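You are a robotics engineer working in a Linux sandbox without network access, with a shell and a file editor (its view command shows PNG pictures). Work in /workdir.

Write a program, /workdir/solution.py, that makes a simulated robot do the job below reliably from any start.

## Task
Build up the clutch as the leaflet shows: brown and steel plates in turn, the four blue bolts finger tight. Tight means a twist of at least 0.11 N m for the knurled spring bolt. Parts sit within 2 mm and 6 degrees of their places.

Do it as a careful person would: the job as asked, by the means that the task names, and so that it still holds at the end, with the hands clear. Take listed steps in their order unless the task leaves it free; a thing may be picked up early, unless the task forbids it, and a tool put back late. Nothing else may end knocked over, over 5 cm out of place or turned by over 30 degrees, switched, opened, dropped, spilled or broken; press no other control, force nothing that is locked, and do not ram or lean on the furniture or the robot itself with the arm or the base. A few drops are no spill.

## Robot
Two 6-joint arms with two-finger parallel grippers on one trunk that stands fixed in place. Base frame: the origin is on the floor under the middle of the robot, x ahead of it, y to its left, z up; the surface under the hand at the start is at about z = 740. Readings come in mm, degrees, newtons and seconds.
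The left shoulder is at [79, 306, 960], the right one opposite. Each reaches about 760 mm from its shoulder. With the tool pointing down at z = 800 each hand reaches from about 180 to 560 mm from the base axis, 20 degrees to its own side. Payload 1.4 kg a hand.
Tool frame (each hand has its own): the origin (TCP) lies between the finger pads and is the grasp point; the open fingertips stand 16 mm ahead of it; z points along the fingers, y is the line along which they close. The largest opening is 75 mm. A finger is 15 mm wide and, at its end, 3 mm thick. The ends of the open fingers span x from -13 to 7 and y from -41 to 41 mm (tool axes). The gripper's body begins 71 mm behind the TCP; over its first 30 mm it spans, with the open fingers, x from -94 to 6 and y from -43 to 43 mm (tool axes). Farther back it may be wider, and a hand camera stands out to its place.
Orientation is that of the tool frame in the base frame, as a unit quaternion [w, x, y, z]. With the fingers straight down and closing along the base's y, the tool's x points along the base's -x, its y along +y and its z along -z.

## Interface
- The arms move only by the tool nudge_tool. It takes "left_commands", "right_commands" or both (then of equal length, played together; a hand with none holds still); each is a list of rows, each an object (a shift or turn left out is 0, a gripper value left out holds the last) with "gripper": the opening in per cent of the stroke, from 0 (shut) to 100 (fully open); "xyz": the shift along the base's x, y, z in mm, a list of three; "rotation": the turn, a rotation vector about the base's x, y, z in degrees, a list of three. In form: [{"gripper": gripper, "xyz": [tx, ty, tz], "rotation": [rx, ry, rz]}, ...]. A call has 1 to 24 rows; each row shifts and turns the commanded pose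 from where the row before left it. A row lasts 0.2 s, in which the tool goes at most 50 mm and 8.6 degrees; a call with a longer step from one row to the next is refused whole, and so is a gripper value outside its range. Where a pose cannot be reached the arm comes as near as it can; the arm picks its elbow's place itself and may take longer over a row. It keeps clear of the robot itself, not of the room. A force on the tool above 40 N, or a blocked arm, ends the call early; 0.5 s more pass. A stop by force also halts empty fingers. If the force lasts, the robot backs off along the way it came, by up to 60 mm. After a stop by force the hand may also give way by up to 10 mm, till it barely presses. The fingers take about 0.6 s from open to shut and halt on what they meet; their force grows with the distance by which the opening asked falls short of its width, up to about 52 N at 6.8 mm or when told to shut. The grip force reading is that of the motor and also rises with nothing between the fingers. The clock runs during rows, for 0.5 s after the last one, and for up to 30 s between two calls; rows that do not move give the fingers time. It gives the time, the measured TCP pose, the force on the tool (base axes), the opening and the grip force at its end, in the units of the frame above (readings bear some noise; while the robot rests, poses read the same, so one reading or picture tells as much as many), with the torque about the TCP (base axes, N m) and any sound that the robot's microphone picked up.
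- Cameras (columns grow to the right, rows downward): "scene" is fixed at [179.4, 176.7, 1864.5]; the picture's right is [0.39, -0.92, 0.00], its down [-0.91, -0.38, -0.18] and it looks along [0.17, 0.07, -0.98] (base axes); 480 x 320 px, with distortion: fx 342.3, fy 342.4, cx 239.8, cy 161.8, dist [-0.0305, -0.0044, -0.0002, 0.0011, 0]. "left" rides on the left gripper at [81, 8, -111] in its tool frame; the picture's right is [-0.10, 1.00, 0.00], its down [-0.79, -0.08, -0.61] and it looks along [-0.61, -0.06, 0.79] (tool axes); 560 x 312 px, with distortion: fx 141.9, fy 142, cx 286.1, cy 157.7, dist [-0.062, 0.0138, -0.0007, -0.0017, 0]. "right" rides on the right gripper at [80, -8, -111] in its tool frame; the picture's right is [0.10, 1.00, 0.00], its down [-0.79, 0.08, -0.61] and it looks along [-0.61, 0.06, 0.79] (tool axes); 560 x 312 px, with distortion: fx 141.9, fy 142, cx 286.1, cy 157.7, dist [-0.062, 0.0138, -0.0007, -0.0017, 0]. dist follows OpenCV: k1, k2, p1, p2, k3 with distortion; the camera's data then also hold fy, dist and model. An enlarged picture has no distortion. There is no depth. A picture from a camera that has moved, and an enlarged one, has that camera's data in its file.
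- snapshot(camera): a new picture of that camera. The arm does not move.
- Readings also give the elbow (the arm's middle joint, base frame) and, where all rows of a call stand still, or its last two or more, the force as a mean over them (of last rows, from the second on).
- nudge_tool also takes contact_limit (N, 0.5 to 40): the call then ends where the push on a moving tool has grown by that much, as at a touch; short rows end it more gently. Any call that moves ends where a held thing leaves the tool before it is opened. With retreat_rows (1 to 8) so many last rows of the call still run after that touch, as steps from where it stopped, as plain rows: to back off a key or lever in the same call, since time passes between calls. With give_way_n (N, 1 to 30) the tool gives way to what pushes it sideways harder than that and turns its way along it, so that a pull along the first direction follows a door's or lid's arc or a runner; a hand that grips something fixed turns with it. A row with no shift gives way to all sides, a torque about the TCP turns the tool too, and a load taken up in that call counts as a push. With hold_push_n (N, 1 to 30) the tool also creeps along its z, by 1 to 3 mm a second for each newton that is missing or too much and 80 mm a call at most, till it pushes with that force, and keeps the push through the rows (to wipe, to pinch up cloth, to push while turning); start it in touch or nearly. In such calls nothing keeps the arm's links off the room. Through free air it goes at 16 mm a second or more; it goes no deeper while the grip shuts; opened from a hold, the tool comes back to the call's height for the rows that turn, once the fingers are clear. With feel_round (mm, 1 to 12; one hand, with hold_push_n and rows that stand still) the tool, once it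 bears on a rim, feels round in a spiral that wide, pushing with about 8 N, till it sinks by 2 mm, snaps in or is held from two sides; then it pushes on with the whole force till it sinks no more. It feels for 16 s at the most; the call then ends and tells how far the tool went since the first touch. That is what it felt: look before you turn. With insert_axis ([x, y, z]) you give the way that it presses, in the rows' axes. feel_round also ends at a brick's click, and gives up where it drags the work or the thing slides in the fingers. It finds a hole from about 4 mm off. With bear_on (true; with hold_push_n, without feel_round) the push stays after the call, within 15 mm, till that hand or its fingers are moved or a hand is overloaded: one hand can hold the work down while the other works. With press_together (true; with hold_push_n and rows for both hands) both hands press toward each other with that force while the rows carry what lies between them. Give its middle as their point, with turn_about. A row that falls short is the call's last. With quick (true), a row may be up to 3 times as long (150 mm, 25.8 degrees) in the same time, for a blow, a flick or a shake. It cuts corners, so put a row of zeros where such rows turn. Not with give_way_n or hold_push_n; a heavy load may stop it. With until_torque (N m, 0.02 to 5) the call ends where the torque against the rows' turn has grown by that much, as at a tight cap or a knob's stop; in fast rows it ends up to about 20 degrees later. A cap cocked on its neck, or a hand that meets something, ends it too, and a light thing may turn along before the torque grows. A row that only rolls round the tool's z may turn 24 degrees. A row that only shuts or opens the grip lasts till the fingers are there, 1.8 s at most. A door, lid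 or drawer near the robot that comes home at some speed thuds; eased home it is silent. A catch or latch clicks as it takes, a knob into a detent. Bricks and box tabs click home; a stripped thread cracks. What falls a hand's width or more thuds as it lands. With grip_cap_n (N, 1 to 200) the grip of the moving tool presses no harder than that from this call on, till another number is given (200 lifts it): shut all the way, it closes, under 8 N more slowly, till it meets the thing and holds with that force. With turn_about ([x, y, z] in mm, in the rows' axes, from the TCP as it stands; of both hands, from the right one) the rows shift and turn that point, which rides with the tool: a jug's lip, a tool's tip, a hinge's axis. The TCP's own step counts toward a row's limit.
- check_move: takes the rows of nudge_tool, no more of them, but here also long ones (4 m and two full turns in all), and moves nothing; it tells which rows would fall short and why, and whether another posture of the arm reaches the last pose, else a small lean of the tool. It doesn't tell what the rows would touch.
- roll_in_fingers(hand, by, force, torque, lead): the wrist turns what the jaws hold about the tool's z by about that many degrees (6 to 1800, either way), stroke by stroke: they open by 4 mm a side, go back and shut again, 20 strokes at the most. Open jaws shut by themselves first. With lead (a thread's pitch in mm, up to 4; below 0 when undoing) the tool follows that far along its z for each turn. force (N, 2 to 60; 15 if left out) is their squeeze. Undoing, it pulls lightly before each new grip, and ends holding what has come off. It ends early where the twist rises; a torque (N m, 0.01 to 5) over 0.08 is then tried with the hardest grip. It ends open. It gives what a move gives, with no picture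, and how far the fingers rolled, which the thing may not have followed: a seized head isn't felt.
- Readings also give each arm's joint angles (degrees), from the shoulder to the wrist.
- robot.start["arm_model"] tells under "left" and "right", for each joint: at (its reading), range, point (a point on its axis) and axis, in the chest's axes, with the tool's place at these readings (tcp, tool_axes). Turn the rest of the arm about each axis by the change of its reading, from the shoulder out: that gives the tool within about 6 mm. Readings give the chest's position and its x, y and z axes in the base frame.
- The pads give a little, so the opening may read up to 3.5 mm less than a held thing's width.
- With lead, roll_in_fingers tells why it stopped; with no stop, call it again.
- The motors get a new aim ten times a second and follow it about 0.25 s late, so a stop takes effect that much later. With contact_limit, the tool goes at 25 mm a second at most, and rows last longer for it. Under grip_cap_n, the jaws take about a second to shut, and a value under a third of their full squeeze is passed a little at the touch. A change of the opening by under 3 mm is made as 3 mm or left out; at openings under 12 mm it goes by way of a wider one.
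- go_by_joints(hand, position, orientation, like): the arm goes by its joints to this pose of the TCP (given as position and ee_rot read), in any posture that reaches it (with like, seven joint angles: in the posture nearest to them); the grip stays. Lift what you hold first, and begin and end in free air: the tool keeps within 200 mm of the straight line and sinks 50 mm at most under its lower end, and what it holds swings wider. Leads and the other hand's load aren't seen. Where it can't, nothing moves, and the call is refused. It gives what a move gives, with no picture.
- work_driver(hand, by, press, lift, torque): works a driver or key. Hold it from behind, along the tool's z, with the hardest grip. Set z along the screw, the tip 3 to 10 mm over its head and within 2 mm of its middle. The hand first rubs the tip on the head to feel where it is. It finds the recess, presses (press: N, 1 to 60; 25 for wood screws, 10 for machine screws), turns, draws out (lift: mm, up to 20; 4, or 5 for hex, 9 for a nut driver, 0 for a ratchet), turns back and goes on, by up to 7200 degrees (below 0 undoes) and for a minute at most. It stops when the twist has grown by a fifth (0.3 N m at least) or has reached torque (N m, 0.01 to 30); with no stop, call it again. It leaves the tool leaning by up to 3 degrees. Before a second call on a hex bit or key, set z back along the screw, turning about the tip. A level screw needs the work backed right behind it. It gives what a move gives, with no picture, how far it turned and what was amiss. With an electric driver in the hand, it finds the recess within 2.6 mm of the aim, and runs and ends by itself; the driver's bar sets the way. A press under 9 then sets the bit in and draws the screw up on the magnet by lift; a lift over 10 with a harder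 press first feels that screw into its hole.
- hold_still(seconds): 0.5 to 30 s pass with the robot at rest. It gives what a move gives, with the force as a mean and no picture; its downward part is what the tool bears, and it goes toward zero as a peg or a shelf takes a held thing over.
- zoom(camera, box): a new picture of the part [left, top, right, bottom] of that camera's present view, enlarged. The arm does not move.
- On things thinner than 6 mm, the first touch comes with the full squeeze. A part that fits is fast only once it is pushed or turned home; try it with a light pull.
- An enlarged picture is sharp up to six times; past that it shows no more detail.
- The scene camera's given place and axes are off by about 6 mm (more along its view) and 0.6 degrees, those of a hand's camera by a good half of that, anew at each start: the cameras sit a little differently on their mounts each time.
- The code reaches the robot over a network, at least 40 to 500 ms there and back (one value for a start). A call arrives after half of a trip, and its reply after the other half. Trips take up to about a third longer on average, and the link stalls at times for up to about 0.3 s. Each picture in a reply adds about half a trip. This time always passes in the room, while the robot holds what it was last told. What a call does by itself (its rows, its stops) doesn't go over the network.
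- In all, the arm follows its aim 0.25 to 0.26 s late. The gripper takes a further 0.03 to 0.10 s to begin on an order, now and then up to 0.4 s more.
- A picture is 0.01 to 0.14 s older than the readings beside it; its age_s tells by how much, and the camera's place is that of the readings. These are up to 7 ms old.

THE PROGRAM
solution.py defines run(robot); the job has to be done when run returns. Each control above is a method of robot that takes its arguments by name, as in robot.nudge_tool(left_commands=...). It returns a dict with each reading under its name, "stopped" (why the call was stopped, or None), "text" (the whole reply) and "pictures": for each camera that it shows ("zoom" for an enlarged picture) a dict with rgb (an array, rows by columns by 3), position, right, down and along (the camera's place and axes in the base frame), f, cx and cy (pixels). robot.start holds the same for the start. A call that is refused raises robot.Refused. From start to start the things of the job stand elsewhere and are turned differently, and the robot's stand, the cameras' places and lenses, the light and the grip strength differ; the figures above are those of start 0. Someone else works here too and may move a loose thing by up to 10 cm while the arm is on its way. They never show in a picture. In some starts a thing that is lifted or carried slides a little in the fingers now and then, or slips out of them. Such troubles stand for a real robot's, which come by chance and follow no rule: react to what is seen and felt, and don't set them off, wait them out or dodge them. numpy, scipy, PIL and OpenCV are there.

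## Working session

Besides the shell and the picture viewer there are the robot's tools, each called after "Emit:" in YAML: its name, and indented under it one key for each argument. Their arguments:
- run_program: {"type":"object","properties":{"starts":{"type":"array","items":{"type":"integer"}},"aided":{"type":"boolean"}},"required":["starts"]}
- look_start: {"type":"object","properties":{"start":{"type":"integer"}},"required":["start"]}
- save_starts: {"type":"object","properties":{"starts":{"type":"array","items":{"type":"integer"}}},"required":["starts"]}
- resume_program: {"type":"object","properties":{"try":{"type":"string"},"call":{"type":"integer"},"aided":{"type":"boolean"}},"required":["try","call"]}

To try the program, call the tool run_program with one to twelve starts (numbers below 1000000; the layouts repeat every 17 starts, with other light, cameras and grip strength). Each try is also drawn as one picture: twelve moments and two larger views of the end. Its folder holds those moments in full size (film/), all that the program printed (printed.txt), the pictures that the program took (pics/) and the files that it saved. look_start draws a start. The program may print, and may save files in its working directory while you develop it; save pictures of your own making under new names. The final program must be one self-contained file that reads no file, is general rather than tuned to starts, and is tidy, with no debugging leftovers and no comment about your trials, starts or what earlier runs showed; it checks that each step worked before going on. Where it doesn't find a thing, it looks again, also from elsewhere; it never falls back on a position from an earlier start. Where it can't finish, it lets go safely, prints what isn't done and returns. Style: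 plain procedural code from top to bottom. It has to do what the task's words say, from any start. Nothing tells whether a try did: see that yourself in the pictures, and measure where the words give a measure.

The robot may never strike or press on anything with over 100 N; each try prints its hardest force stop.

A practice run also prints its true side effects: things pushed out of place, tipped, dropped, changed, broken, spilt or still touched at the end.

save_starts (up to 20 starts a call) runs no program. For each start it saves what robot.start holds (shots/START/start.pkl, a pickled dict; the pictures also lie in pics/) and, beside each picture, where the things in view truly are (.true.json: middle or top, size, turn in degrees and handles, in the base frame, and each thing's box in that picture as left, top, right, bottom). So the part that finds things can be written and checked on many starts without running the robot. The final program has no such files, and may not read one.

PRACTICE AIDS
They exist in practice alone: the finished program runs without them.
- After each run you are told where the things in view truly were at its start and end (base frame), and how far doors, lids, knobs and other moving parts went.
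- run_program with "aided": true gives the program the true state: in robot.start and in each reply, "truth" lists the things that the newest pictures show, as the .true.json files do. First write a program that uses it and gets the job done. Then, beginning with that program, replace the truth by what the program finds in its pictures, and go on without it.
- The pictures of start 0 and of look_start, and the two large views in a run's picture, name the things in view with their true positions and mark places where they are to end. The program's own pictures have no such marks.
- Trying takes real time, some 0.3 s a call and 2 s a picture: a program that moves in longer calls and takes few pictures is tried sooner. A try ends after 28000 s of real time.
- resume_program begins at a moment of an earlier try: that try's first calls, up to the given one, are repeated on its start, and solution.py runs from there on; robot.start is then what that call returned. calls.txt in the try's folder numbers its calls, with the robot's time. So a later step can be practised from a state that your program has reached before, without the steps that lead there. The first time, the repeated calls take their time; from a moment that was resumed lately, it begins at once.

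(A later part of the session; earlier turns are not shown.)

```bash
cd /workdir && cat src/e_motion.py src/f_look.py
```

```text
# ---------------------------------------------------------------- moving the arms
# Poses are in the frame of the readings.  That frame is off by millimetres and degrees, so each goal
# comes from a fresh picture and each move is made relative to where the hand reads now.

SIDE_STEP = np.array([0.9, 0.0, -0.8, 0.8, 1.5, 2.0])
REVERSAL = np.array([0.0, -0.8, 0.0, 1.0, 0.0, 0.0])
JOINT_LOW = np.array([-140.0, -80.0, 36.0, -82.0, 10.0, -110.0])
JOINT_HIGH = np.array([165.0, 110.0, 168.0, 82.0, 170.0, 110.0])
STROKE = 75.0


def camera_pose(picture):
    axes = np.array([picture["right"], picture["down"], picture["along"]], float).T
    return frame(picture["position"], Rotation.from_matrix(axes).as_matrix())


def take_reading(bot, reply):
    bot["reply"] = reply
    for hand in SIDE:
        w, x, y, z = reply[hand + "_ee_rot"]
        bot["pose"][hand] = frame(reply[hand + "_position"], Rotation.from_quat([x, y, z, w]).as_matrix())
        bot["opening"][hand] = reply[hand + "_opening"]


def connect(robot):
    bot = {"robot": robot, "pose": {}, "opening": {}, "held": dict.fromkeys(SIDE)}
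    take_reading(bot, robot.start)
    bot["given mount"] = {hand: inv(bot["pose"][hand]) @ camera_pose(robot.start["pictures"][hand]) for hand in SIDE}
    bot["mount"] = dict(bot["given mount"])
    bot["lens"] = robot.start["pictures"]
    bot["basket"], bot["solids"] = None, list(BASKET_SOLIDS)
    return bot


def tool_rotation(yaw, lean):
    """Fingers down and leaning toward `yaw`, closing level across it."""
    return rot(2, yaw) @ rot(1, -lean) @ np.diag([-1.0, 1.0, -1.0])


def heading_of(T):
    return np.degrees(np.arctan2(-T[0, 1], T[1, 1]))


def raised(T, height, up=(0, 0, 1)):
    return frame(height * np.asarray(up, float)) @ T


def joint_margin(hand, T):
    q = inverse(hand, T)
    return -90.0 if q is None else float(np.minimum(q - JOINT_LOW, JOINT_HIGH - q).min())


def difference(start, end):
    """Shift and rotation vector, in base axes, from one pose to another."""
    return end[:3, 3] - start[:3, 3], Rotation.from_matrix(end[:3, :3] @ start[:3, :3].T).as_rotvec(degrees=True)


def between(start, end, step=36.0):
    """Evenly spaced poses after the start, up to the end."""
    shift, turn = difference(start, end)
    count = int(max(1, np.ceil(np.linalg.norm(shift) / step), np.ceil(np.linalg.norm(turn) / 6.0)))
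    return [frame(start[:3, 3] + shift * k / count, exp6(np.r_[0, 0, 0, turn * k / count])[:3, :3] @ start[:3, :3])
            for k in range(1, count + 1)]


def row_from(start, end):
    shift, turn = difference(start, end)
    return {"xyz": [round(float(v), 3) for v in shift], "rotation": [round(float(v), 4) for v in turn]}


def send(bot, hand, rows, **options):
    """Plays rows; tells whether they all ran."""
    for first in range(0, len(rows), 24):
        take_reading(bot, bot["robot"].nudge_tool(**{hand + "_commands": rows[first:first + 24]}, **options))
        if bot["reply"]["stopped"]:
            return False
    return True


def grip_row(opening):
    return {"gripper": float(np.clip(100 * opening / STROKE, 0, 100))}


def move(bot, hand, legs, opening=None, rest=1, origin=None, **options):
    """Goes through legs of (pose, mm per row); tells whether it got there.  A hand that presses on something is
    short of its aim: `origin` then tells where it was last sent."""
    poses = [bot["pose"][hand] if origin is None else origin]
    for pose, step in legs:
        poses += between(poses[-1], pose, step)
    rows = [row_from(*pair) for pair in zip(poses, poses[1:])] + [{"xyz": [0, 0, 0]}] * rest
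    if opening is not None:
        rows[0] = {**rows[0], **grip_row(opening)}
    return send(bot, hand, rows, **options) and np.linalg.norm((bot["pose"][hand] - poses[-1])[:3, 3]) < 25


def set_grip(bot, hand, opening, **options):
    return send(bot, hand, [grip_row(opening)], **options)


def joints_turned(hand, T, turns):
    q = inverse(hand, T)
    return T if q is None else forward(hand, q + turns)


def way_down(hand, goal, height, up=(0, 0, 1)):
    """Legs that always bring each joint to the goal from the same side, so that its friction and play repeat."""
    top = raised(goal, height, up)
    return [(joints_turned(hand, top, SIDE_STEP), 36), (top, 5), (raised(goal, 4, up), 6), (goal, 2)]


def lift(bot, hand, height, up=(0, 0, 1), origin=None):
    """Straight up, with a lead for the joints that have to reverse against their friction."""
    here = bot["pose"][hand]
    lead = joints_turned(hand, here, REVERSAL)
    return move(bot, hand, [(lead, 36), (raised(lead, 16, up), 4), (raised(here, height, up), 12)], origin=origin, rest=2)


# ---------------------------------------------------------------- looking with the hand cameras

def look(bot, hand, points, margin=4.0):
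    """An enlarged picture of the hand's camera that takes in these points."""
    lens = bot["lens"][hand]
    seen = apply(inv(bot["pose"][hand] @ bot["mount"][hand]), points)
    seen = np.c_[np.clip(seen[:, :2] / np.maximum(seen[:, 2:], 20), -2, 2), np.ones(len(seen))]
    matrix = np.array([[lens["f"], 0, lens["cx"]], [0, lens["fy"], lens["cy"]], [0, 0, 1]], float)
    pixels = cv2.projectPoints(seen, np.zeros(3), np.zeros(3), matrix, np.array(lens["dist"], float))[0].reshape(-1, 2)
    size = np.array(lens["rgb"].shape[1::-1], float)
    low, high = pixels.min(0) - margin, pixels.max(0) + margin
    half = size / 2 * np.clip(((high - low) / size).max(), 1 / 6, 0.8)
    middle = np.clip((low + high) / 2, half, size - half)
    box = [int(round(v)) for v in np.r_[middle - half, middle + half]]
    picture = bot["robot"].zoom(camera=hand, box=box)["pictures"]["zoom"]
    bot["pose"][hand] = camera_pose(picture) @ inv(bot["given mount"][hand])
    return {**make_view(picture), "hand": hand, "camera": bot["pose"][hand] @ bot["mount"][hand]}


def outline(T, radius, low, high):
    """Points round an upright cylinder at T."""
    return apply(T, [polar(radius, a, z) for a in range(0, 360, 30) for z in (low, high)])


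def behind_solids(points, T, solids):
    """Which points of the camera's frame are hidden by the upright tubes (centre, inner, outer, low, high) of a thing at T."""
    points, eye = apply(inv(T), points), inv(T)[:3, 3]
    covered = np.zeros(len(points), bool)
    for centre, inner, outer, low, high in solids:
        covered |= behind_tube(points, eye, outer + 0.5, low, high, inner - 0.5, centre)
    return covered


def covering(bot, hand, with_held=True):
    """A test that tells which points of the camera's frame are behind the fingers, what they hold, or the basket."""
    mount, opening, held = bot["mount"][hand], bot["opening"][hand], bot["held"][hand]
    things = []
    if held:
        opening = max(opening, held["part"]["width"])
    if held and with_held:
        things.append((inv(mount) @ held["pose"], held["part"]["solids"]))
    if hand == BUILDER and bot["basket"] is not None:
        things.append((inv(bot["pose"][hand] @ mount) @ bot["basket"], bot["solids"]))

    def hidden(points):
        in_tool = apply(mount, points)
        toward = mount[:3, 3] - in_tool
        length = np.linalg.norm(toward, axis=1)[:, None, None]
        reach = np.linspace(0, 1, 40)[None, :, None] * np.minimum(length - 2, 110) + np.maximum(2, length - 175)
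        covered = in_fingers(in_tool[:, None] + reach * toward[:, None] / length, opening, 0.7 if with_held else 0.0).any(1)
        for T, solids in things:
            covered |= behind_solids(points, T, solids)
        return covered
    return hidden


def calibrate_mount(bot, hand):
    """Finds where the camera truly sits on the hand, from the open fingers in its picture."""
    given = bot["given mount"][hand]
    edges = finger_shape(bot["opening"][hand])
    view = look(bot, hand, apply(bot["pose"][hand], edges[:, :3]), 5)
    fits = []
    for depth in (0.97, 1.0, 1.03):
        start = inv(frame(given[:3, 3] * depth, given[:3, :3]))
        for _, T in shifted_poses(view, lambda eye: edges, start, 50, 1, 2.0):
            fits.append(fit_shape([view], lambda eye: edges, T, (5, 5, 5, 0.15, 0.15, 0.15), (10, 8, 6, 4, 3, 2, 2), inv(given)))
    T, share = max(fits, key=lambda fit: fit[1])[:2] if fits else (inv(given), 0.0)
    return inv(T), share


def refit(bot, view, shape, guess, spread, reaches=(8, 5, 3, 2, 2), with_held=True):
    """The shape's pose near the guess, and the share of its outline that was seen there."""
    T, share, count, _ = fit_shape([view], shape, inv(view["camera"]) @ guess, spread, reaches,
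                                   hidden=covering(bot, view["hand"], with_held))
    return view["camera"] @ T, share if count >= 25 else 0.0


def search(bot, view, shape, guess, spread, radius, yaws=(0,), with_held=True):
    """Like refit, for a shape that may be up to `radius` mm off the guess and turned by any of the yaws."""
    hidden = covering(bot, view["hand"], with_held)
    start = inv(view["camera"]) @ guess
    pixels = min(150, radius * view["f"] / max(start[2, 3], 50))
    found = []
    for yaw in yaws:
        for depth in (0.94, 1.0, 1.06) if radius > 8 else (1.0,):
            T = start @ flat(0, 0, 0, yaw)
            T[:3, 3] *= depth
            found += shifted_poses(view, shape, T, pixels, 2, 2.0, hidden)
    found.sort(key=lambda pair: -pair[0])
    fits = [refit(bot, view, shape, view["camera"] @ T, spread, (12, 9, 6, 5, 4, 3, 2, 2), with_held) for _, T in found[:4]]
    return max(fits, key=lambda fit: fit[1]) if fits else (guess, 0.0)
```

```bash
cd /workdir && cat src/g_handle.py src/z_dev.py /tmp/common.py /tmp/run11.py
```

```text
# ---------------------------------------------------------------- the parts and how they are held
# width: between the fingers; gap: more opening on the way in; offset: of the grip from the axis; tip and touch: heights
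# of the fingertips and of the pads' contact; headings: (first, period) of the hand against the part; period: of its
# turn in the basket; loose: how far it may shift as it is gripped; mouth: its height in the basket where it first meets
# its guide; need: how far below that it is surely guided; seat: its height in place.

def part_of(shape, solids, width, tip, touch, mouth, need, seat, **more):
    solids = [((0, 0), *solid) for solid in solids]
    return {"shape": shape, "bare shape": shape, "solids": solids, "width": width, "tip": tip, "touch": touch, "mouth": mouth, "need": need,
            "seat": seat, "radius": max(solid[2] for solid in solids), "low": min(solid[3] for solid in solids),
            "top": max(solid[4] for solid in solids), "gap": 14.0, "offset": 0.0, "headings": (0, 5), "period": 0, "loose": 1.0,
            "extra": 0.0, "tolerance": 0.9, "yaws": (0,), **more}


PARTS = {
    "brown plate": part_of(brown_shape, [(47.5, 60, 0, 3)], 17.5, -1.5, 1.5, 54.0, 2.0, 29.5, radius=65, offset=56.25,
                           headings=(0, 45), period=45, yaws=range(0, 45, 5), tolerance=1.3),
    "steel plate": part_of(steel_shape, [(45, 59, 0, 2)], 13.1, -1.8, 1.0, 52.0, -1.2, 32.5, offset=52.4,
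                           headings=(15, 30), period=30, yaws=range(0, 30, 5), tolerance=1.3),
    "push rod": part_of(standing_rod_shape, [(0, 4, 0, 36)], 8.0, 20.0, 28.0, NUT_TOP, 4.0, 6.0, loose=0.3, extra=3.0,
                        **{"bare shape": rod_shape}),
    "pusher": part_of(standing_pusher_shape, [(0, 8.4, 0, 6.3), (0, 12.8, 6.3, 8.9), (0, 5.7, 8.9, 21)], 11.5, 11.5, 16.0, 42.0, 2.5, 36.5,
                      gap=24.0, loose=0.6, extra=2.0, **{"bare shape": pusher_shape}),
    "needle bearing": part_of(bearing_shape, [(6.4, 12.8, 0, 2.2)], 25.6, -2.8, 1.0, 57.5, 3.0, 45.5, extra=3.0),
    "washer": part_of(washer_shape, [(6.4, 12.8, 0, 1.5)], 25.6, -2.8, 0.7, 57.5, 3.0, 47.8, extra=2.0),
    "pressure plate": part_of(red_shape, [(0, 58, 12, 20), (0, 38, 0, 12), (0, 12, 20, 33.8)], 23.8, 23.0, 28.5, POST_TOP, 25.0, 36.0,
                              gap=16.0, period=90, yaws=range(0, 90, 10), extra=3.0),
    "spring": part_of(spring_shape, [(0, 8.3, 0, 30.5)], 16.5, 18.0, 25.0, POST_TOP, 13.0, 38.0, yaws=range(0, 360, 60), loose=0.6),
    "bolt": part_of(bolt_shape, [(0, 3, -14, 0), (0, 9.9, 0, 10.8)], 19.7, 1.5, 6.0, 80.0, 2.0, 70.0, loose=0.5),
}
CARRY_HEIGHT = TABLE + 100.0
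CAMERA_PLACE = np.array([81.0, 0.0, -111.0])
TRUNK_FRONT = 205.0


def grasp_pose(part, heading, lean, side=1):
    """The tool's pose in the part's frame, with the middle of the pads' level chord on the part."""
    R = tool_rotation(heading, lean)
    outward, up = R.T @ polar(1, heading), R[2]
    corner = np.array([FINGER_FRONT, 0, FINGER_END])
    back = np.c_[[FINGER_FRONT] + FINGER_BACK[::-1], np.zeros(6), [FINGER_END] + FINGER_DEPTHS[::-1]] - corner
    rise = part["touch"] - part["tip"]
    middle = (np.interp(rise, back @ up, back @ outward) - rise * np.tan(np.radians(lean))) / 2
    return frame(polar(side * part["offset"], heading + 90, part["tip"]) - R @ (corner + middle * outward), R)


def reach_cost(hand, T):
    """How awkward a tool pose is, counting the lift from it; infinite if out of reach."""
    lifted = raised(T, max(30.0, CARRY_HEIGHT + 25 - T[2, 3]))
    if min(joint_margin(hand, T), joint_margin(hand, lifted)) < 4:
        return np.inf
    crowding = max(0.0, TRUNK_FRONT - apply(T, CAMERA_PLACE)[0])
    q = inverse(hand, T)
    return 0.5 * abs(q[5]) + abs(q[4] - 90) + 10 * crowding + 4 * max(0.0, 70 - q[2])


def crowding_cost(T, opening, obstacles):
    """How near the fingers come to the obstacles' points."""
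    points = apply(inv(T), obstacles)
    return sum(cost for margin, cost in ((0.5, 150), (2, 40), (3.5, 20), (5, 10)) if in_fingers(points, opening, margin).any())


def solid_points(T, solids):
    """Points on the upper parts of a thing's tubes."""
    points = [polar(outer, a, z) + [*centre, 0] for centre, _, outer, low, high in solids
              for a in np.arange(0, 360, max(4, 150 / outer)) for z in np.arange(high, max(low, high - 16), -5)]
    return apply(T, np.reshape(points, (-1, 3)))


def easiest_heading(hand, part, place, lean, side):
    """The best (cost, heading) of the hand for the part at a place: its pose, allowed headings, obstacles and opening."""
    pose, (first, period) = place["pose"], place["headings"]
    toward = bearing_of(pose[:3, 3], shoulder(hand)) - yaw_of(pose)
    options = []
    for heading in np.arange(first + np.ceil((toward - 90 - first) / period) * period, toward + 90, period):
        T = pose @ grasp_pose(part, heading, lean, side)
        cost = reach_cost(hand, T)
        if cost < 500:
            cost += crowding_cost(T, place["opening"], place["obstacles"])
            cost += 8 * max(0.0, abs(wrap(heading + yaw_of(pose) - place["rails"], 180)) - 25) if "rails" in place else 0
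        options.append((cost, heading))
    return min(options)


def plan_grasp(hand, part, source, target, leans=range(8, 45, 4)):
    """The easiest way for the hand to take the part at the source and set it at the target, or None."""
    plans = []
    for lean in leans:
        for side in (1, -1) if part["offset"] else (1,):
            taking, setting = [easiest_heading(hand, part, place, lean, side) for place in (source, target)]
            plans.append((taking[0] + setting[0] + lean, lean, side, taking[1], setting[1]))
    cost, lean, side, taking, setting = min(plans)
    if cost > 500:
        return None
    return {"lean": lean, "grasp": grasp_pose(part, taking, lean, side), "turn": setting - taking, "cost": cost,
            "pivot": polar(side * part["offset"], taking + 90, part["touch"])}


def source_place(part, pose, obstacles=np.zeros((0, 3))):
    place = {"pose": pose, "headings": part["headings"], "obstacles": obstacles, "opening": part["width"] + part["gap"]}
    return {**place, "rails": 0.0} if part["offset"] else place


def basket_place(bot, part, spot):
    pose = bot["basket"] @ flat(*spot, part["mouth"] - part["need"] - part["extra"])
    obstacles = np.zeros((0, 3)) if part["offset"] else solid_points(bot["basket"], bot["solids"])
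    return {"pose": pose, "headings": part["headings"], "obstacles": obstacles, "opening": part["width"] + 3}


# ---------------------------------------------------------------- steering by pictures

def travel(bot, hand, goal, opening=None):
    """Up to carrying height, across, and down to the goal."""
    held = bot["held"][hand]
    height = CARRY_HEIGHT + 16 + (held["part"]["tip"] - held["part"]["low"] if held else 0)
    here = bot["pose"][hand]
    legs = [(raised(T, height - T[2, 3]), 36) for T in (here, goal) if T[2, 3] < height - 2]
    if np.linalg.norm((goal - here)[:2, 3]) < 25:
        legs = []
    return move(bot, hand, legs + way_down(hand, goal, 12), opening, rest=2)


def park(bot, hand):
    return travel(bot, hand, frame(shoulder(hand) + [230, 170 * SIDE[hand], -40], tool_rotation(30 * SIDE[hand], 0)))


def miss_of(bot, hand, seen):
    """How far the hand is from a sighted goal: sideways (a vector), above it, and turned."""
    here = bot["pose"][hand]
    miss = apply(here, seen["point"]) - apply(seen["goal"], seen["point"])
    above = float(miss @ seen["up"])
    return miss - above * seen["up"], above, float(np.linalg.norm(difference(here, seen["goal"])[1]))


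def way_again(bot, hand, seen, height, clear):
    """Legs that rise to `clear` over the goal and come down to `height` over it.  Small misses are partly chance,
    so they are only partly made up for."""
    here, up = bot["pose"][hand], seen["up"]
    aside, above, turn = miss_of(bot, hand, seen)
    R = seen["goal"][:3, :3] if turn > 1.2 else here[:3, :3]
    point = apply(here, seen["point"])
    for miss in (aside, (above - height) * up):
        point = point - miss * np.clip(0.4 + np.linalg.norm(miss) / 6, 0.55, 1.0)
    legs = [(raised(here, clear - above, up), 12)] if clear - above > 2 else []
    return legs + way_down(hand, frame(point - R @ seen["point"], R), max(clear - height, 13.0), up)


def steer(bot, hand, sight, height, clear, tolerance, heights, angle=2.0, tries=10):
    """Comes down again and again till a picture shows the hand at `height` over the goal.  Gives that sighting."""
    for attempt in range(tries):
        seen = sight()
        if seen is None:
            return None
        aside, above, turn = miss_of(bot, hand, seen)
        say('   steer', height, 'aside', rot(2, -heading_of(seen['goal'])) @ aside, 'above', above, 'turn', turn)
        slack = 1 + 0.15 * max(0, attempt - 3)
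        if np.linalg.norm(aside) < tolerance * slack and heights[0] * slack < above - height < heights[1] * slack and turn < angle * slack:
            return seen
        far = np.linalg.norm(aside) > 6 or turn > 5
        move(bot, hand, way_again(bot, hand, seen, max(height, clear) if far else height, clear))
    return None


# ---------------------------------------------------------------- picking

def part_outline(part, pose, extra=0.0):
    return outline(pose, part["radius"] + extra, part["low"] - extra / 2, part["top"] + extra / 2)


def play_in_fingers(part, pose, pivot):
    """Information matrix of a gripped part's pose: it mostly pivots between the pads or slides along its axis."""
    pads = inv(pose) @ frame(apply(pose, pivot))
    moves = np.array([log6(pads @ exp6(0.01 * unit) @ inv(pads)) / 0.01 for unit in np.eye(6)]).T
    loose = part["loose"]
    spread = moves @ np.diag(np.array([loose, 0.3, loose, 3 * loose, 3.0, 3 * loose]) ** 2) @ moves.T
    return np.linalg.inv(spread + np.diag([0, 0, 0.7 ** 2, 0, 0, 2.0 ** 2]))


def check_held(bot, hand, view=None):
    """Finds the held part in a picture; gives the share of its outline that was seen."""
    held = bot["held"][hand]
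    shape = held["part"]["bare shape"]
    view = view or look(bot, hand, part_outline(held["part"], bot["pose"][hand] @ held["pose"], 5))
    to_camera, hidden = inv(bot["mount"][hand]), covering(bot, hand, False)
    starts = [to_camera @ held["pose"]] + [T for _, T in shifted_poses(view, shape, to_camera @ held["pose"], 25, 2, 2.0, hidden)]
    fits = [fit_shape([view], shape, T, held["play"], (9, 6, 4, 3, 2, 2), to_camera @ held["taken"], hidden) for T in starts]
    T, share = max(fits, key=lambda fit: fit[1])[:2]
    draw(bot, view, shape, view["camera"] @ T, share, False)
    if share > 0.3:
        held["pose"] = bot["mount"][hand] @ T
    return share


def pick(bot, hand, name, guess, target):
    part = PARTS[name]
    plan = plan_grasp(hand, part, source_place(part, guess), target)
    clear = part["top"] - part["tip"] + 5
    travel(bot, hand, raised(guess @ plan["grasp"], clear + 25), part["width"] + part["gap"])
    view = look(bot, hand, part_outline(part, guess, 35))
    pose, share = search(bot, view, part["shape"], guess, (15, 15, 15, 3, 3, 6 if part["period"] else 30), 35, part["yaws"])
    say('found', name, share, log6(inv(guess) @ pose))
    plan = plan_grasp(hand, part, source_place(part, pose), target, [plan["lean"]])
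    say('plan', plan['lean'], heading_of(pose @ plan['grasp']), plan['turn'], plan['cost'], inverse(hand, target['pose'] @ flat(0, 0, 0, plan['turn']) @ plan['grasp']))
    move(bot, hand, way_down(hand, raised(pose @ plan["grasp"], clear + 3), 13))
    state = {"pose": pose}

    def sight():
        view = look(bot, hand, part_outline(part, state["pose"], 7))
        state["pose"], share = search(bot, view, part["shape"], state["pose"], (5, 5, 5, 1.0, 1.0, 3), 7)
        say('   part', share, tilt_of(state['pose']))
        if share > 0.4:
            return {"goal": state["pose"] @ plan["grasp"], "up": state["pose"][:3, 2], "point": [0, 0, FINGER_END]}

    seen = steer(bot, hand, sight, 0.0, clear, 1.8, (-1.5, 1.2))
    if seen is None:
        return None
    taken = inv(bot["pose"][hand]) @ state["pose"]
    say('at grasp', log6(plan['grasp'] @ taken))
    set_grip(bot, hand, 0)
    say('grip', bot['opening'][hand], bot['reply'][hand + '_finger_force'])
    taken = frame([0, -apply(taken, plan["pivot"])[1], 0]) @ taken
    bot["held"][hand] = {"part": part, "pose": taken, "taken": taken, "play": play_in_fingers(part, taken, plan["pivot"]), "turn": plan["turn"]}
    lift(bot, hand, 40, seen["up"])
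    share = check_held(bot, hand)
    say('in hand', share, log6(inv(taken) @ bot["held"][hand]["pose"]), bot['opening'][hand])
    return plan


# ---------------------------------------------------------------- setting parts into the basket

def see_basket(bot, radius=7):
    """Looks at the basket and notes where it stands; gives the picture, or None if the basket wasn't seen."""
    view = look(bot, BUILDER, outline(bot["basket"], 62 + radius, 48, 72))
    pose, share = search(bot, view, basket_shape, bot["basket"], (8, 8, 8, 3, 3, 3), radius)
    say('   basket', share)
    if share < 0.4:
        return None
    bot["basket"] = pose
    return view


def aim_at(bot, spot, offset=0.0):
    """The goal that has the held part at its mouth over a spot of the basket, `offset` farther from the hand."""
    held = bot["held"][BUILDER]
    part, basket = held["part"], bot["basket"]
    turn = round(held["turn"] / part["period"]) * part["period"] if part["period"] else held["turn"]
    goal = basket @ flat(*spot, part["mouth"], turn) @ inv(held["pose"])
    return {"goal": frame(polar(offset, heading_of(goal))) @ goal, "up": basket[:3, 2], "point": apply(held["pose"], [0, 0, part["low"]])}


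def lower_in(bot, spot, need):
    """Lowers the held part step by step from where it hovers.  Tells whether it went in, and where the hand was last sent."""
    seen = aim_at(bot, spot)
    sent, aimed = bot["pose"][BUILDER], miss_of(bot, BUILDER, seen)[1]
    while True:
        step = aimed + 2.5 if aimed > 0 else np.clip(need + aimed + 1, 3, 3 - aimed)
        lower = raised(sent, -step, seen["up"])
        move(bot, BUILDER, [(lower, 2.5)], origin=sent)
        sent, aimed = lower, aimed - step
        if see_basket(bot) is None:
            return False, sent
        aside, above, turn = miss_of(bot, BUILDER, aim_at(bot, spot))
        say('   lower', aimed, 'aside', rot(2, -heading_of(seen['goal'])) @ aside, 'above', above, 'turn', turn, bot['reply'][BUILDER + '_wrist_force'])
        if above < -need or above - aimed > 3.5:
            return above < -need, sent


def insert(bot, spot):
    """Brings the held part into its guide.  A picture tells distance worst, so new tries go a little nearer or farther."""
    part = bot["held"][BUILDER]["part"]
    travel(bot, BUILDER, raised(aim_at(bot, spot)["goal"], max(0, POST_TOP - part["mouth"] - part["low"]) + 25))
    if see_basket(bot, 30) is None:
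        return None
    move(bot, BUILDER, way_down(BUILDER, raised(aim_at(bot, spot)["goal"], 12), 13))
    for offset in (-0.2, -0.9, 0.7, 0.0, -1.7, 1.5, -0.5, 0.5, -2.5, 2.3):
        def sight():
            view = see_basket(bot)
            share = view and check_held(bot, BUILDER, view)
            say('   held', share, log6(inv(bot['held'][BUILDER]['taken']) @ bot['held'][BUILDER]['pose']))
            return view and aim_at(bot, spot, offset)

        seen = steer(bot, BUILDER, sight, 3.5, 12.0, part["tolerance"], (-2.5, 2.5), 1.5)
        if seen is None:
            return None
        again = way_again(bot, BUILDER, seen, 3.5, 12.0)
        entered, sent = lower_in(bot, spot, part["need"])
        if entered:
            return sent
        move(bot, BUILDER, again, origin=sent)
    return None


def let_go(bot, hand, sent, up):
    part = bot["held"][hand]["part"]
    if part["extra"]:
        lower = raised(sent, -part["extra"], up)
        move(bot, hand, [(lower, 2.5)], origin=sent)
        sent = lower
    send(bot, hand, [grip_row(part["width"] + 3), {"xyz": [0, 0, 0]}])
    bot["held"][hand] = None
    lift(bot, hand, 45, up, sent)


# ---- development hooks (not part of the final program)
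import time, pickle
DEV = {'n': 0, 't0': time.time(), 'calls': 0, 'views': [], 'keep': False}
_look, _refit, _search, _send = look, refit, search, send
def say(*a):
    print('[%4d c%d]' % (time.time() - DEV['t0'], DEV['calls']), *[np.round(x, 2).tolist() if isinstance(x, (np.ndarray, float)) else x for x in a], file=open('log.txt', 'a'))
def look(bot, hand, points, margin=4.0):
    v = _look(bot, hand, points, margin); DEV['n'] += 1; DEV['calls'] += 1; v['n'] = DEV['n']; v['marks'] = []
    return v
def draw(bot, view, shape, W, share, with_held):
    T = inv(view['camera']) @ W; E = shape(inv(T)[:3, 3]); E = E[~covering(bot, view['hand'], with_held)(apply(T, E[:, :3]))]
    keep, px, n = edges_in_view(view, T, E)
    if 'im' not in view: view['im'] = cv2.resize(np.clip(view['image'], 0, 255).astype(np.uint8)[:, :, ::-1], None, fx=1.5, fy=1.5, interpolation=cv2.INTER_CUBIC); view['k'] = 0
    if len(keep):
        off, st = match_edges(view, px, n, E[keep, 6:], 2)
        for u, o, s in zip(px, off, st):
            cv2.circle(view['im'], tuple(np.round(((u + .5) * 1.5 - .5) * 8).astype(int)), 6, (0, 255, 0) if s > 0 and abs(o) < 1 else (0, 0, 255), -1, cv2.LINE_AA, 3)
    view['k'] += 1
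    cv2.putText(view['im'], '%s %.2f' % (getattr(shape, '__name__', ''), share), (4, 18 + 18 * view['k']), 0, .5, (0, 255, 255), 1)
    cv2.imwrite('v%04d.jpg' % view['n'], view['im'], [1, 88])
def refit(bot, view, shape, guess, spread, reaches=(8, 5, 3, 2, 2), with_held=True):
    r = _refit(bot, view, shape, guess, spread, reaches, with_held)
    if not DEV.get('in'): draw(bot, view, shape, r[0], r[1], with_held)
    return r
def search(bot, view, shape, guess, spread, radius, yaws=(0,), with_held=True):
    DEV['in'] = True; r = _search(bot, view, shape, guess, spread, radius, yaws, with_held); DEV['in'] = False
    draw(bot, view, shape, r[0], r[1], with_held)
    return r
def send(bot, hand, rows, **o):
    ok = _send(bot, hand, rows, **o); DEV['calls'] += (len(rows) + 23) // 24
    if not ok: say('STOP', hand, bot['reply']['stopped'], bot['reply'][hand + '_wrist_force'])
    return ok
def snap(bot, hand, name, points):
    v = look(bot, hand, points); cv2.imwrite(name + '.jpg', np.clip(v['image'], 0, 255).astype(np.uint8)[:, :, ::-1], [1, 92]); return v
_move = move
def move(bot, hand, legs, *a, **k):
    ok = _move(bot, hand, legs, *a, **k); d = np.linalg.norm(legs[-1][0][:3, 3] - bot['pose'][hand][:3, 3])
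    if d > 18: say('SHORT by', d, [l[:200] for l in bot['reply']['text'].split('\n') if 'reach' in l or 'short' in l])
    return ok
_look2 = look
def look(bot, hand, points, margin=4.0):
    v = _look2(bot, hand, points, margin); h = bot['held'][hand]
    pickle.dump(dict(n=v['n'], call=DEV['calls'], hand=hand, camera=v['camera'], pose=bot['pose'][hand], mount=bot['mount'][hand], opening=bot['opening'][hand], basket=bot['basket'], solids=bot['solids'],
                     held=h and {k: h[k] for k in h if k != 'part'}, name=h and [k for k in PARTS if PARTS[k] is h['part']][0]), open('views.pkl', 'ab'))
    return v


def truth(bot, name):
    return [t for t in bot['truth'] if name in t['name']]

def begin(robot):
    bot = connect(robot); t = robot.start['truth']
    bot['truth'] = t['things'] if isinstance(t, dict) else t
    b = truth(bot, 'basket')[0]; bot['basket'] = flat(*b['centre'][:2], TABLE, b['yaw'] + 90)
    p, w = truth(bot, 'pusher')[0], truth(bot, 'washer')[0]; u = (np.array(p['centre']) - w['centre'])[:2] / 2; v = np.array([u[1], -u[0]]) / 52
    P = np.array(p['centre'][:2]); at = lambda t: flat(*t['centre'][:2], t['foot_top_z'][0], t['yaw'] + 90)
    key = lambda T: np.hypot(T[0, 3] - 60, T[1, 3] - 300)
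    bot['where'] = {'push rod': [flat(*(P + u), 744)], 'pusher': [flat(*P, 744)], 'needle bearing': [flat(*(P - u), 751)], 'washer': [flat(*(P - 2 * u), 751)],
                    'bolt': [flat(*(P + u * (1 - k) + 44 * v), 758.4) for k in range(4)]}
    for name, word in (('brown plate', 'brown'), ('steel plate', 'steel'), ('pressure plate', 'red'), ('spring', 'clutch spring')):
        bot['where'][name] = sorted([at(t) for t in truth(bot, word) if 'tray' not in t['name']], key=key)
    bot['mount']['left'], share = calibrate_mount(bot, 'left'); say('mount', share, log6(inv(bot['given mount']['left']) @ bot['mount']['left']))
    park(bot, 'right')
    return bot

def resume(robot, path):
    bot = pickle.load(open(path, 'rb')); bot['robot'] = robot; bot['held'] = dict.fromkeys(SIDE)
    take_reading(bot, robot.hold_still(seconds=0.5)); return bot

def true_now(bot, name, camera='left'):
    t = bot['robot'].snapshot(camera=camera)['truth']; DEV['calls'] += 1; t = t['things'] if isinstance(t, dict) else t
    b = truth(bot, 'basket')[0]['centre']
    t = [x for x in t if name in x['name'] and np.hypot(x['centre'][0] - b[0], x['centre'][1] - b[1]) < 70]
    say('TRUE', name, [(x['centre'][0] - b[0], x['centre'][1] - b[1], x['foot_top_z'], x['tilt'], x['yaw']) for x in t])
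    return t

def keep(bot, name):
    say('KEEP', name); pickle.dump({k: v for k, v in bot.items() if k not in ('robot', 'reply', 'held')}, open(name.replace(' ', '') + '.pkl', 'wb'))

def fit_one(bot, name, spot=(0, 0), seat=None, release=True):
    part = PARTS[name]; hand = 'left'; seat = part['seat'] if seat is None else seat
    if not pick(bot, hand, name, bot['where'][name].pop(0), basket_place(bot, part, spot)): return say('PICK FAILED', name)
    sent = insert(bot, spot)
    if sent is None: say('INSERT FAILED', name); sent = bot['pose'][hand]
    if not release: return sent
    let_go(bot, hand, sent, bot['basket'][:3, 2])
    see_basket(bot, 12)
    bot['solids'] += [(spot, a, b, low + seat, high + seat) for _, a, b, low, high in part['solids']]
    true_now(bot, {'pressure plate': 'red', 'push rod': 'rod', 'needle bearing': 'bearing', 'spring': 'clutch spring'}.get(name, name.split()[0]))
    keep(bot, name + str(DEV['calls']))

def run(robot):
    bot = begin(robot); hand = 'left'
    for k in range(7):
        name = ('brown plate', 'steel plate')[k % 2]
        if np.hypot(*(bot['where'][name][0][:2, 3] - [60, 300])) < 655: fit_one(bot, name, seat=29.5 + 5 * (k // 2) + 3 * (k % 2))
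    for name in ('push rod', 'pusher', 'needle bearing', 'washer'): fit_one(bot, name)
    if np.hypot(*(bot['where']['pressure plate'][0][:2, 3] - [60, 300])) > 660: return
    fit_one(bot, 'pressure plate')
    for spot in POSTS[:2]: fit_one(bot, 'spring', spot)
```

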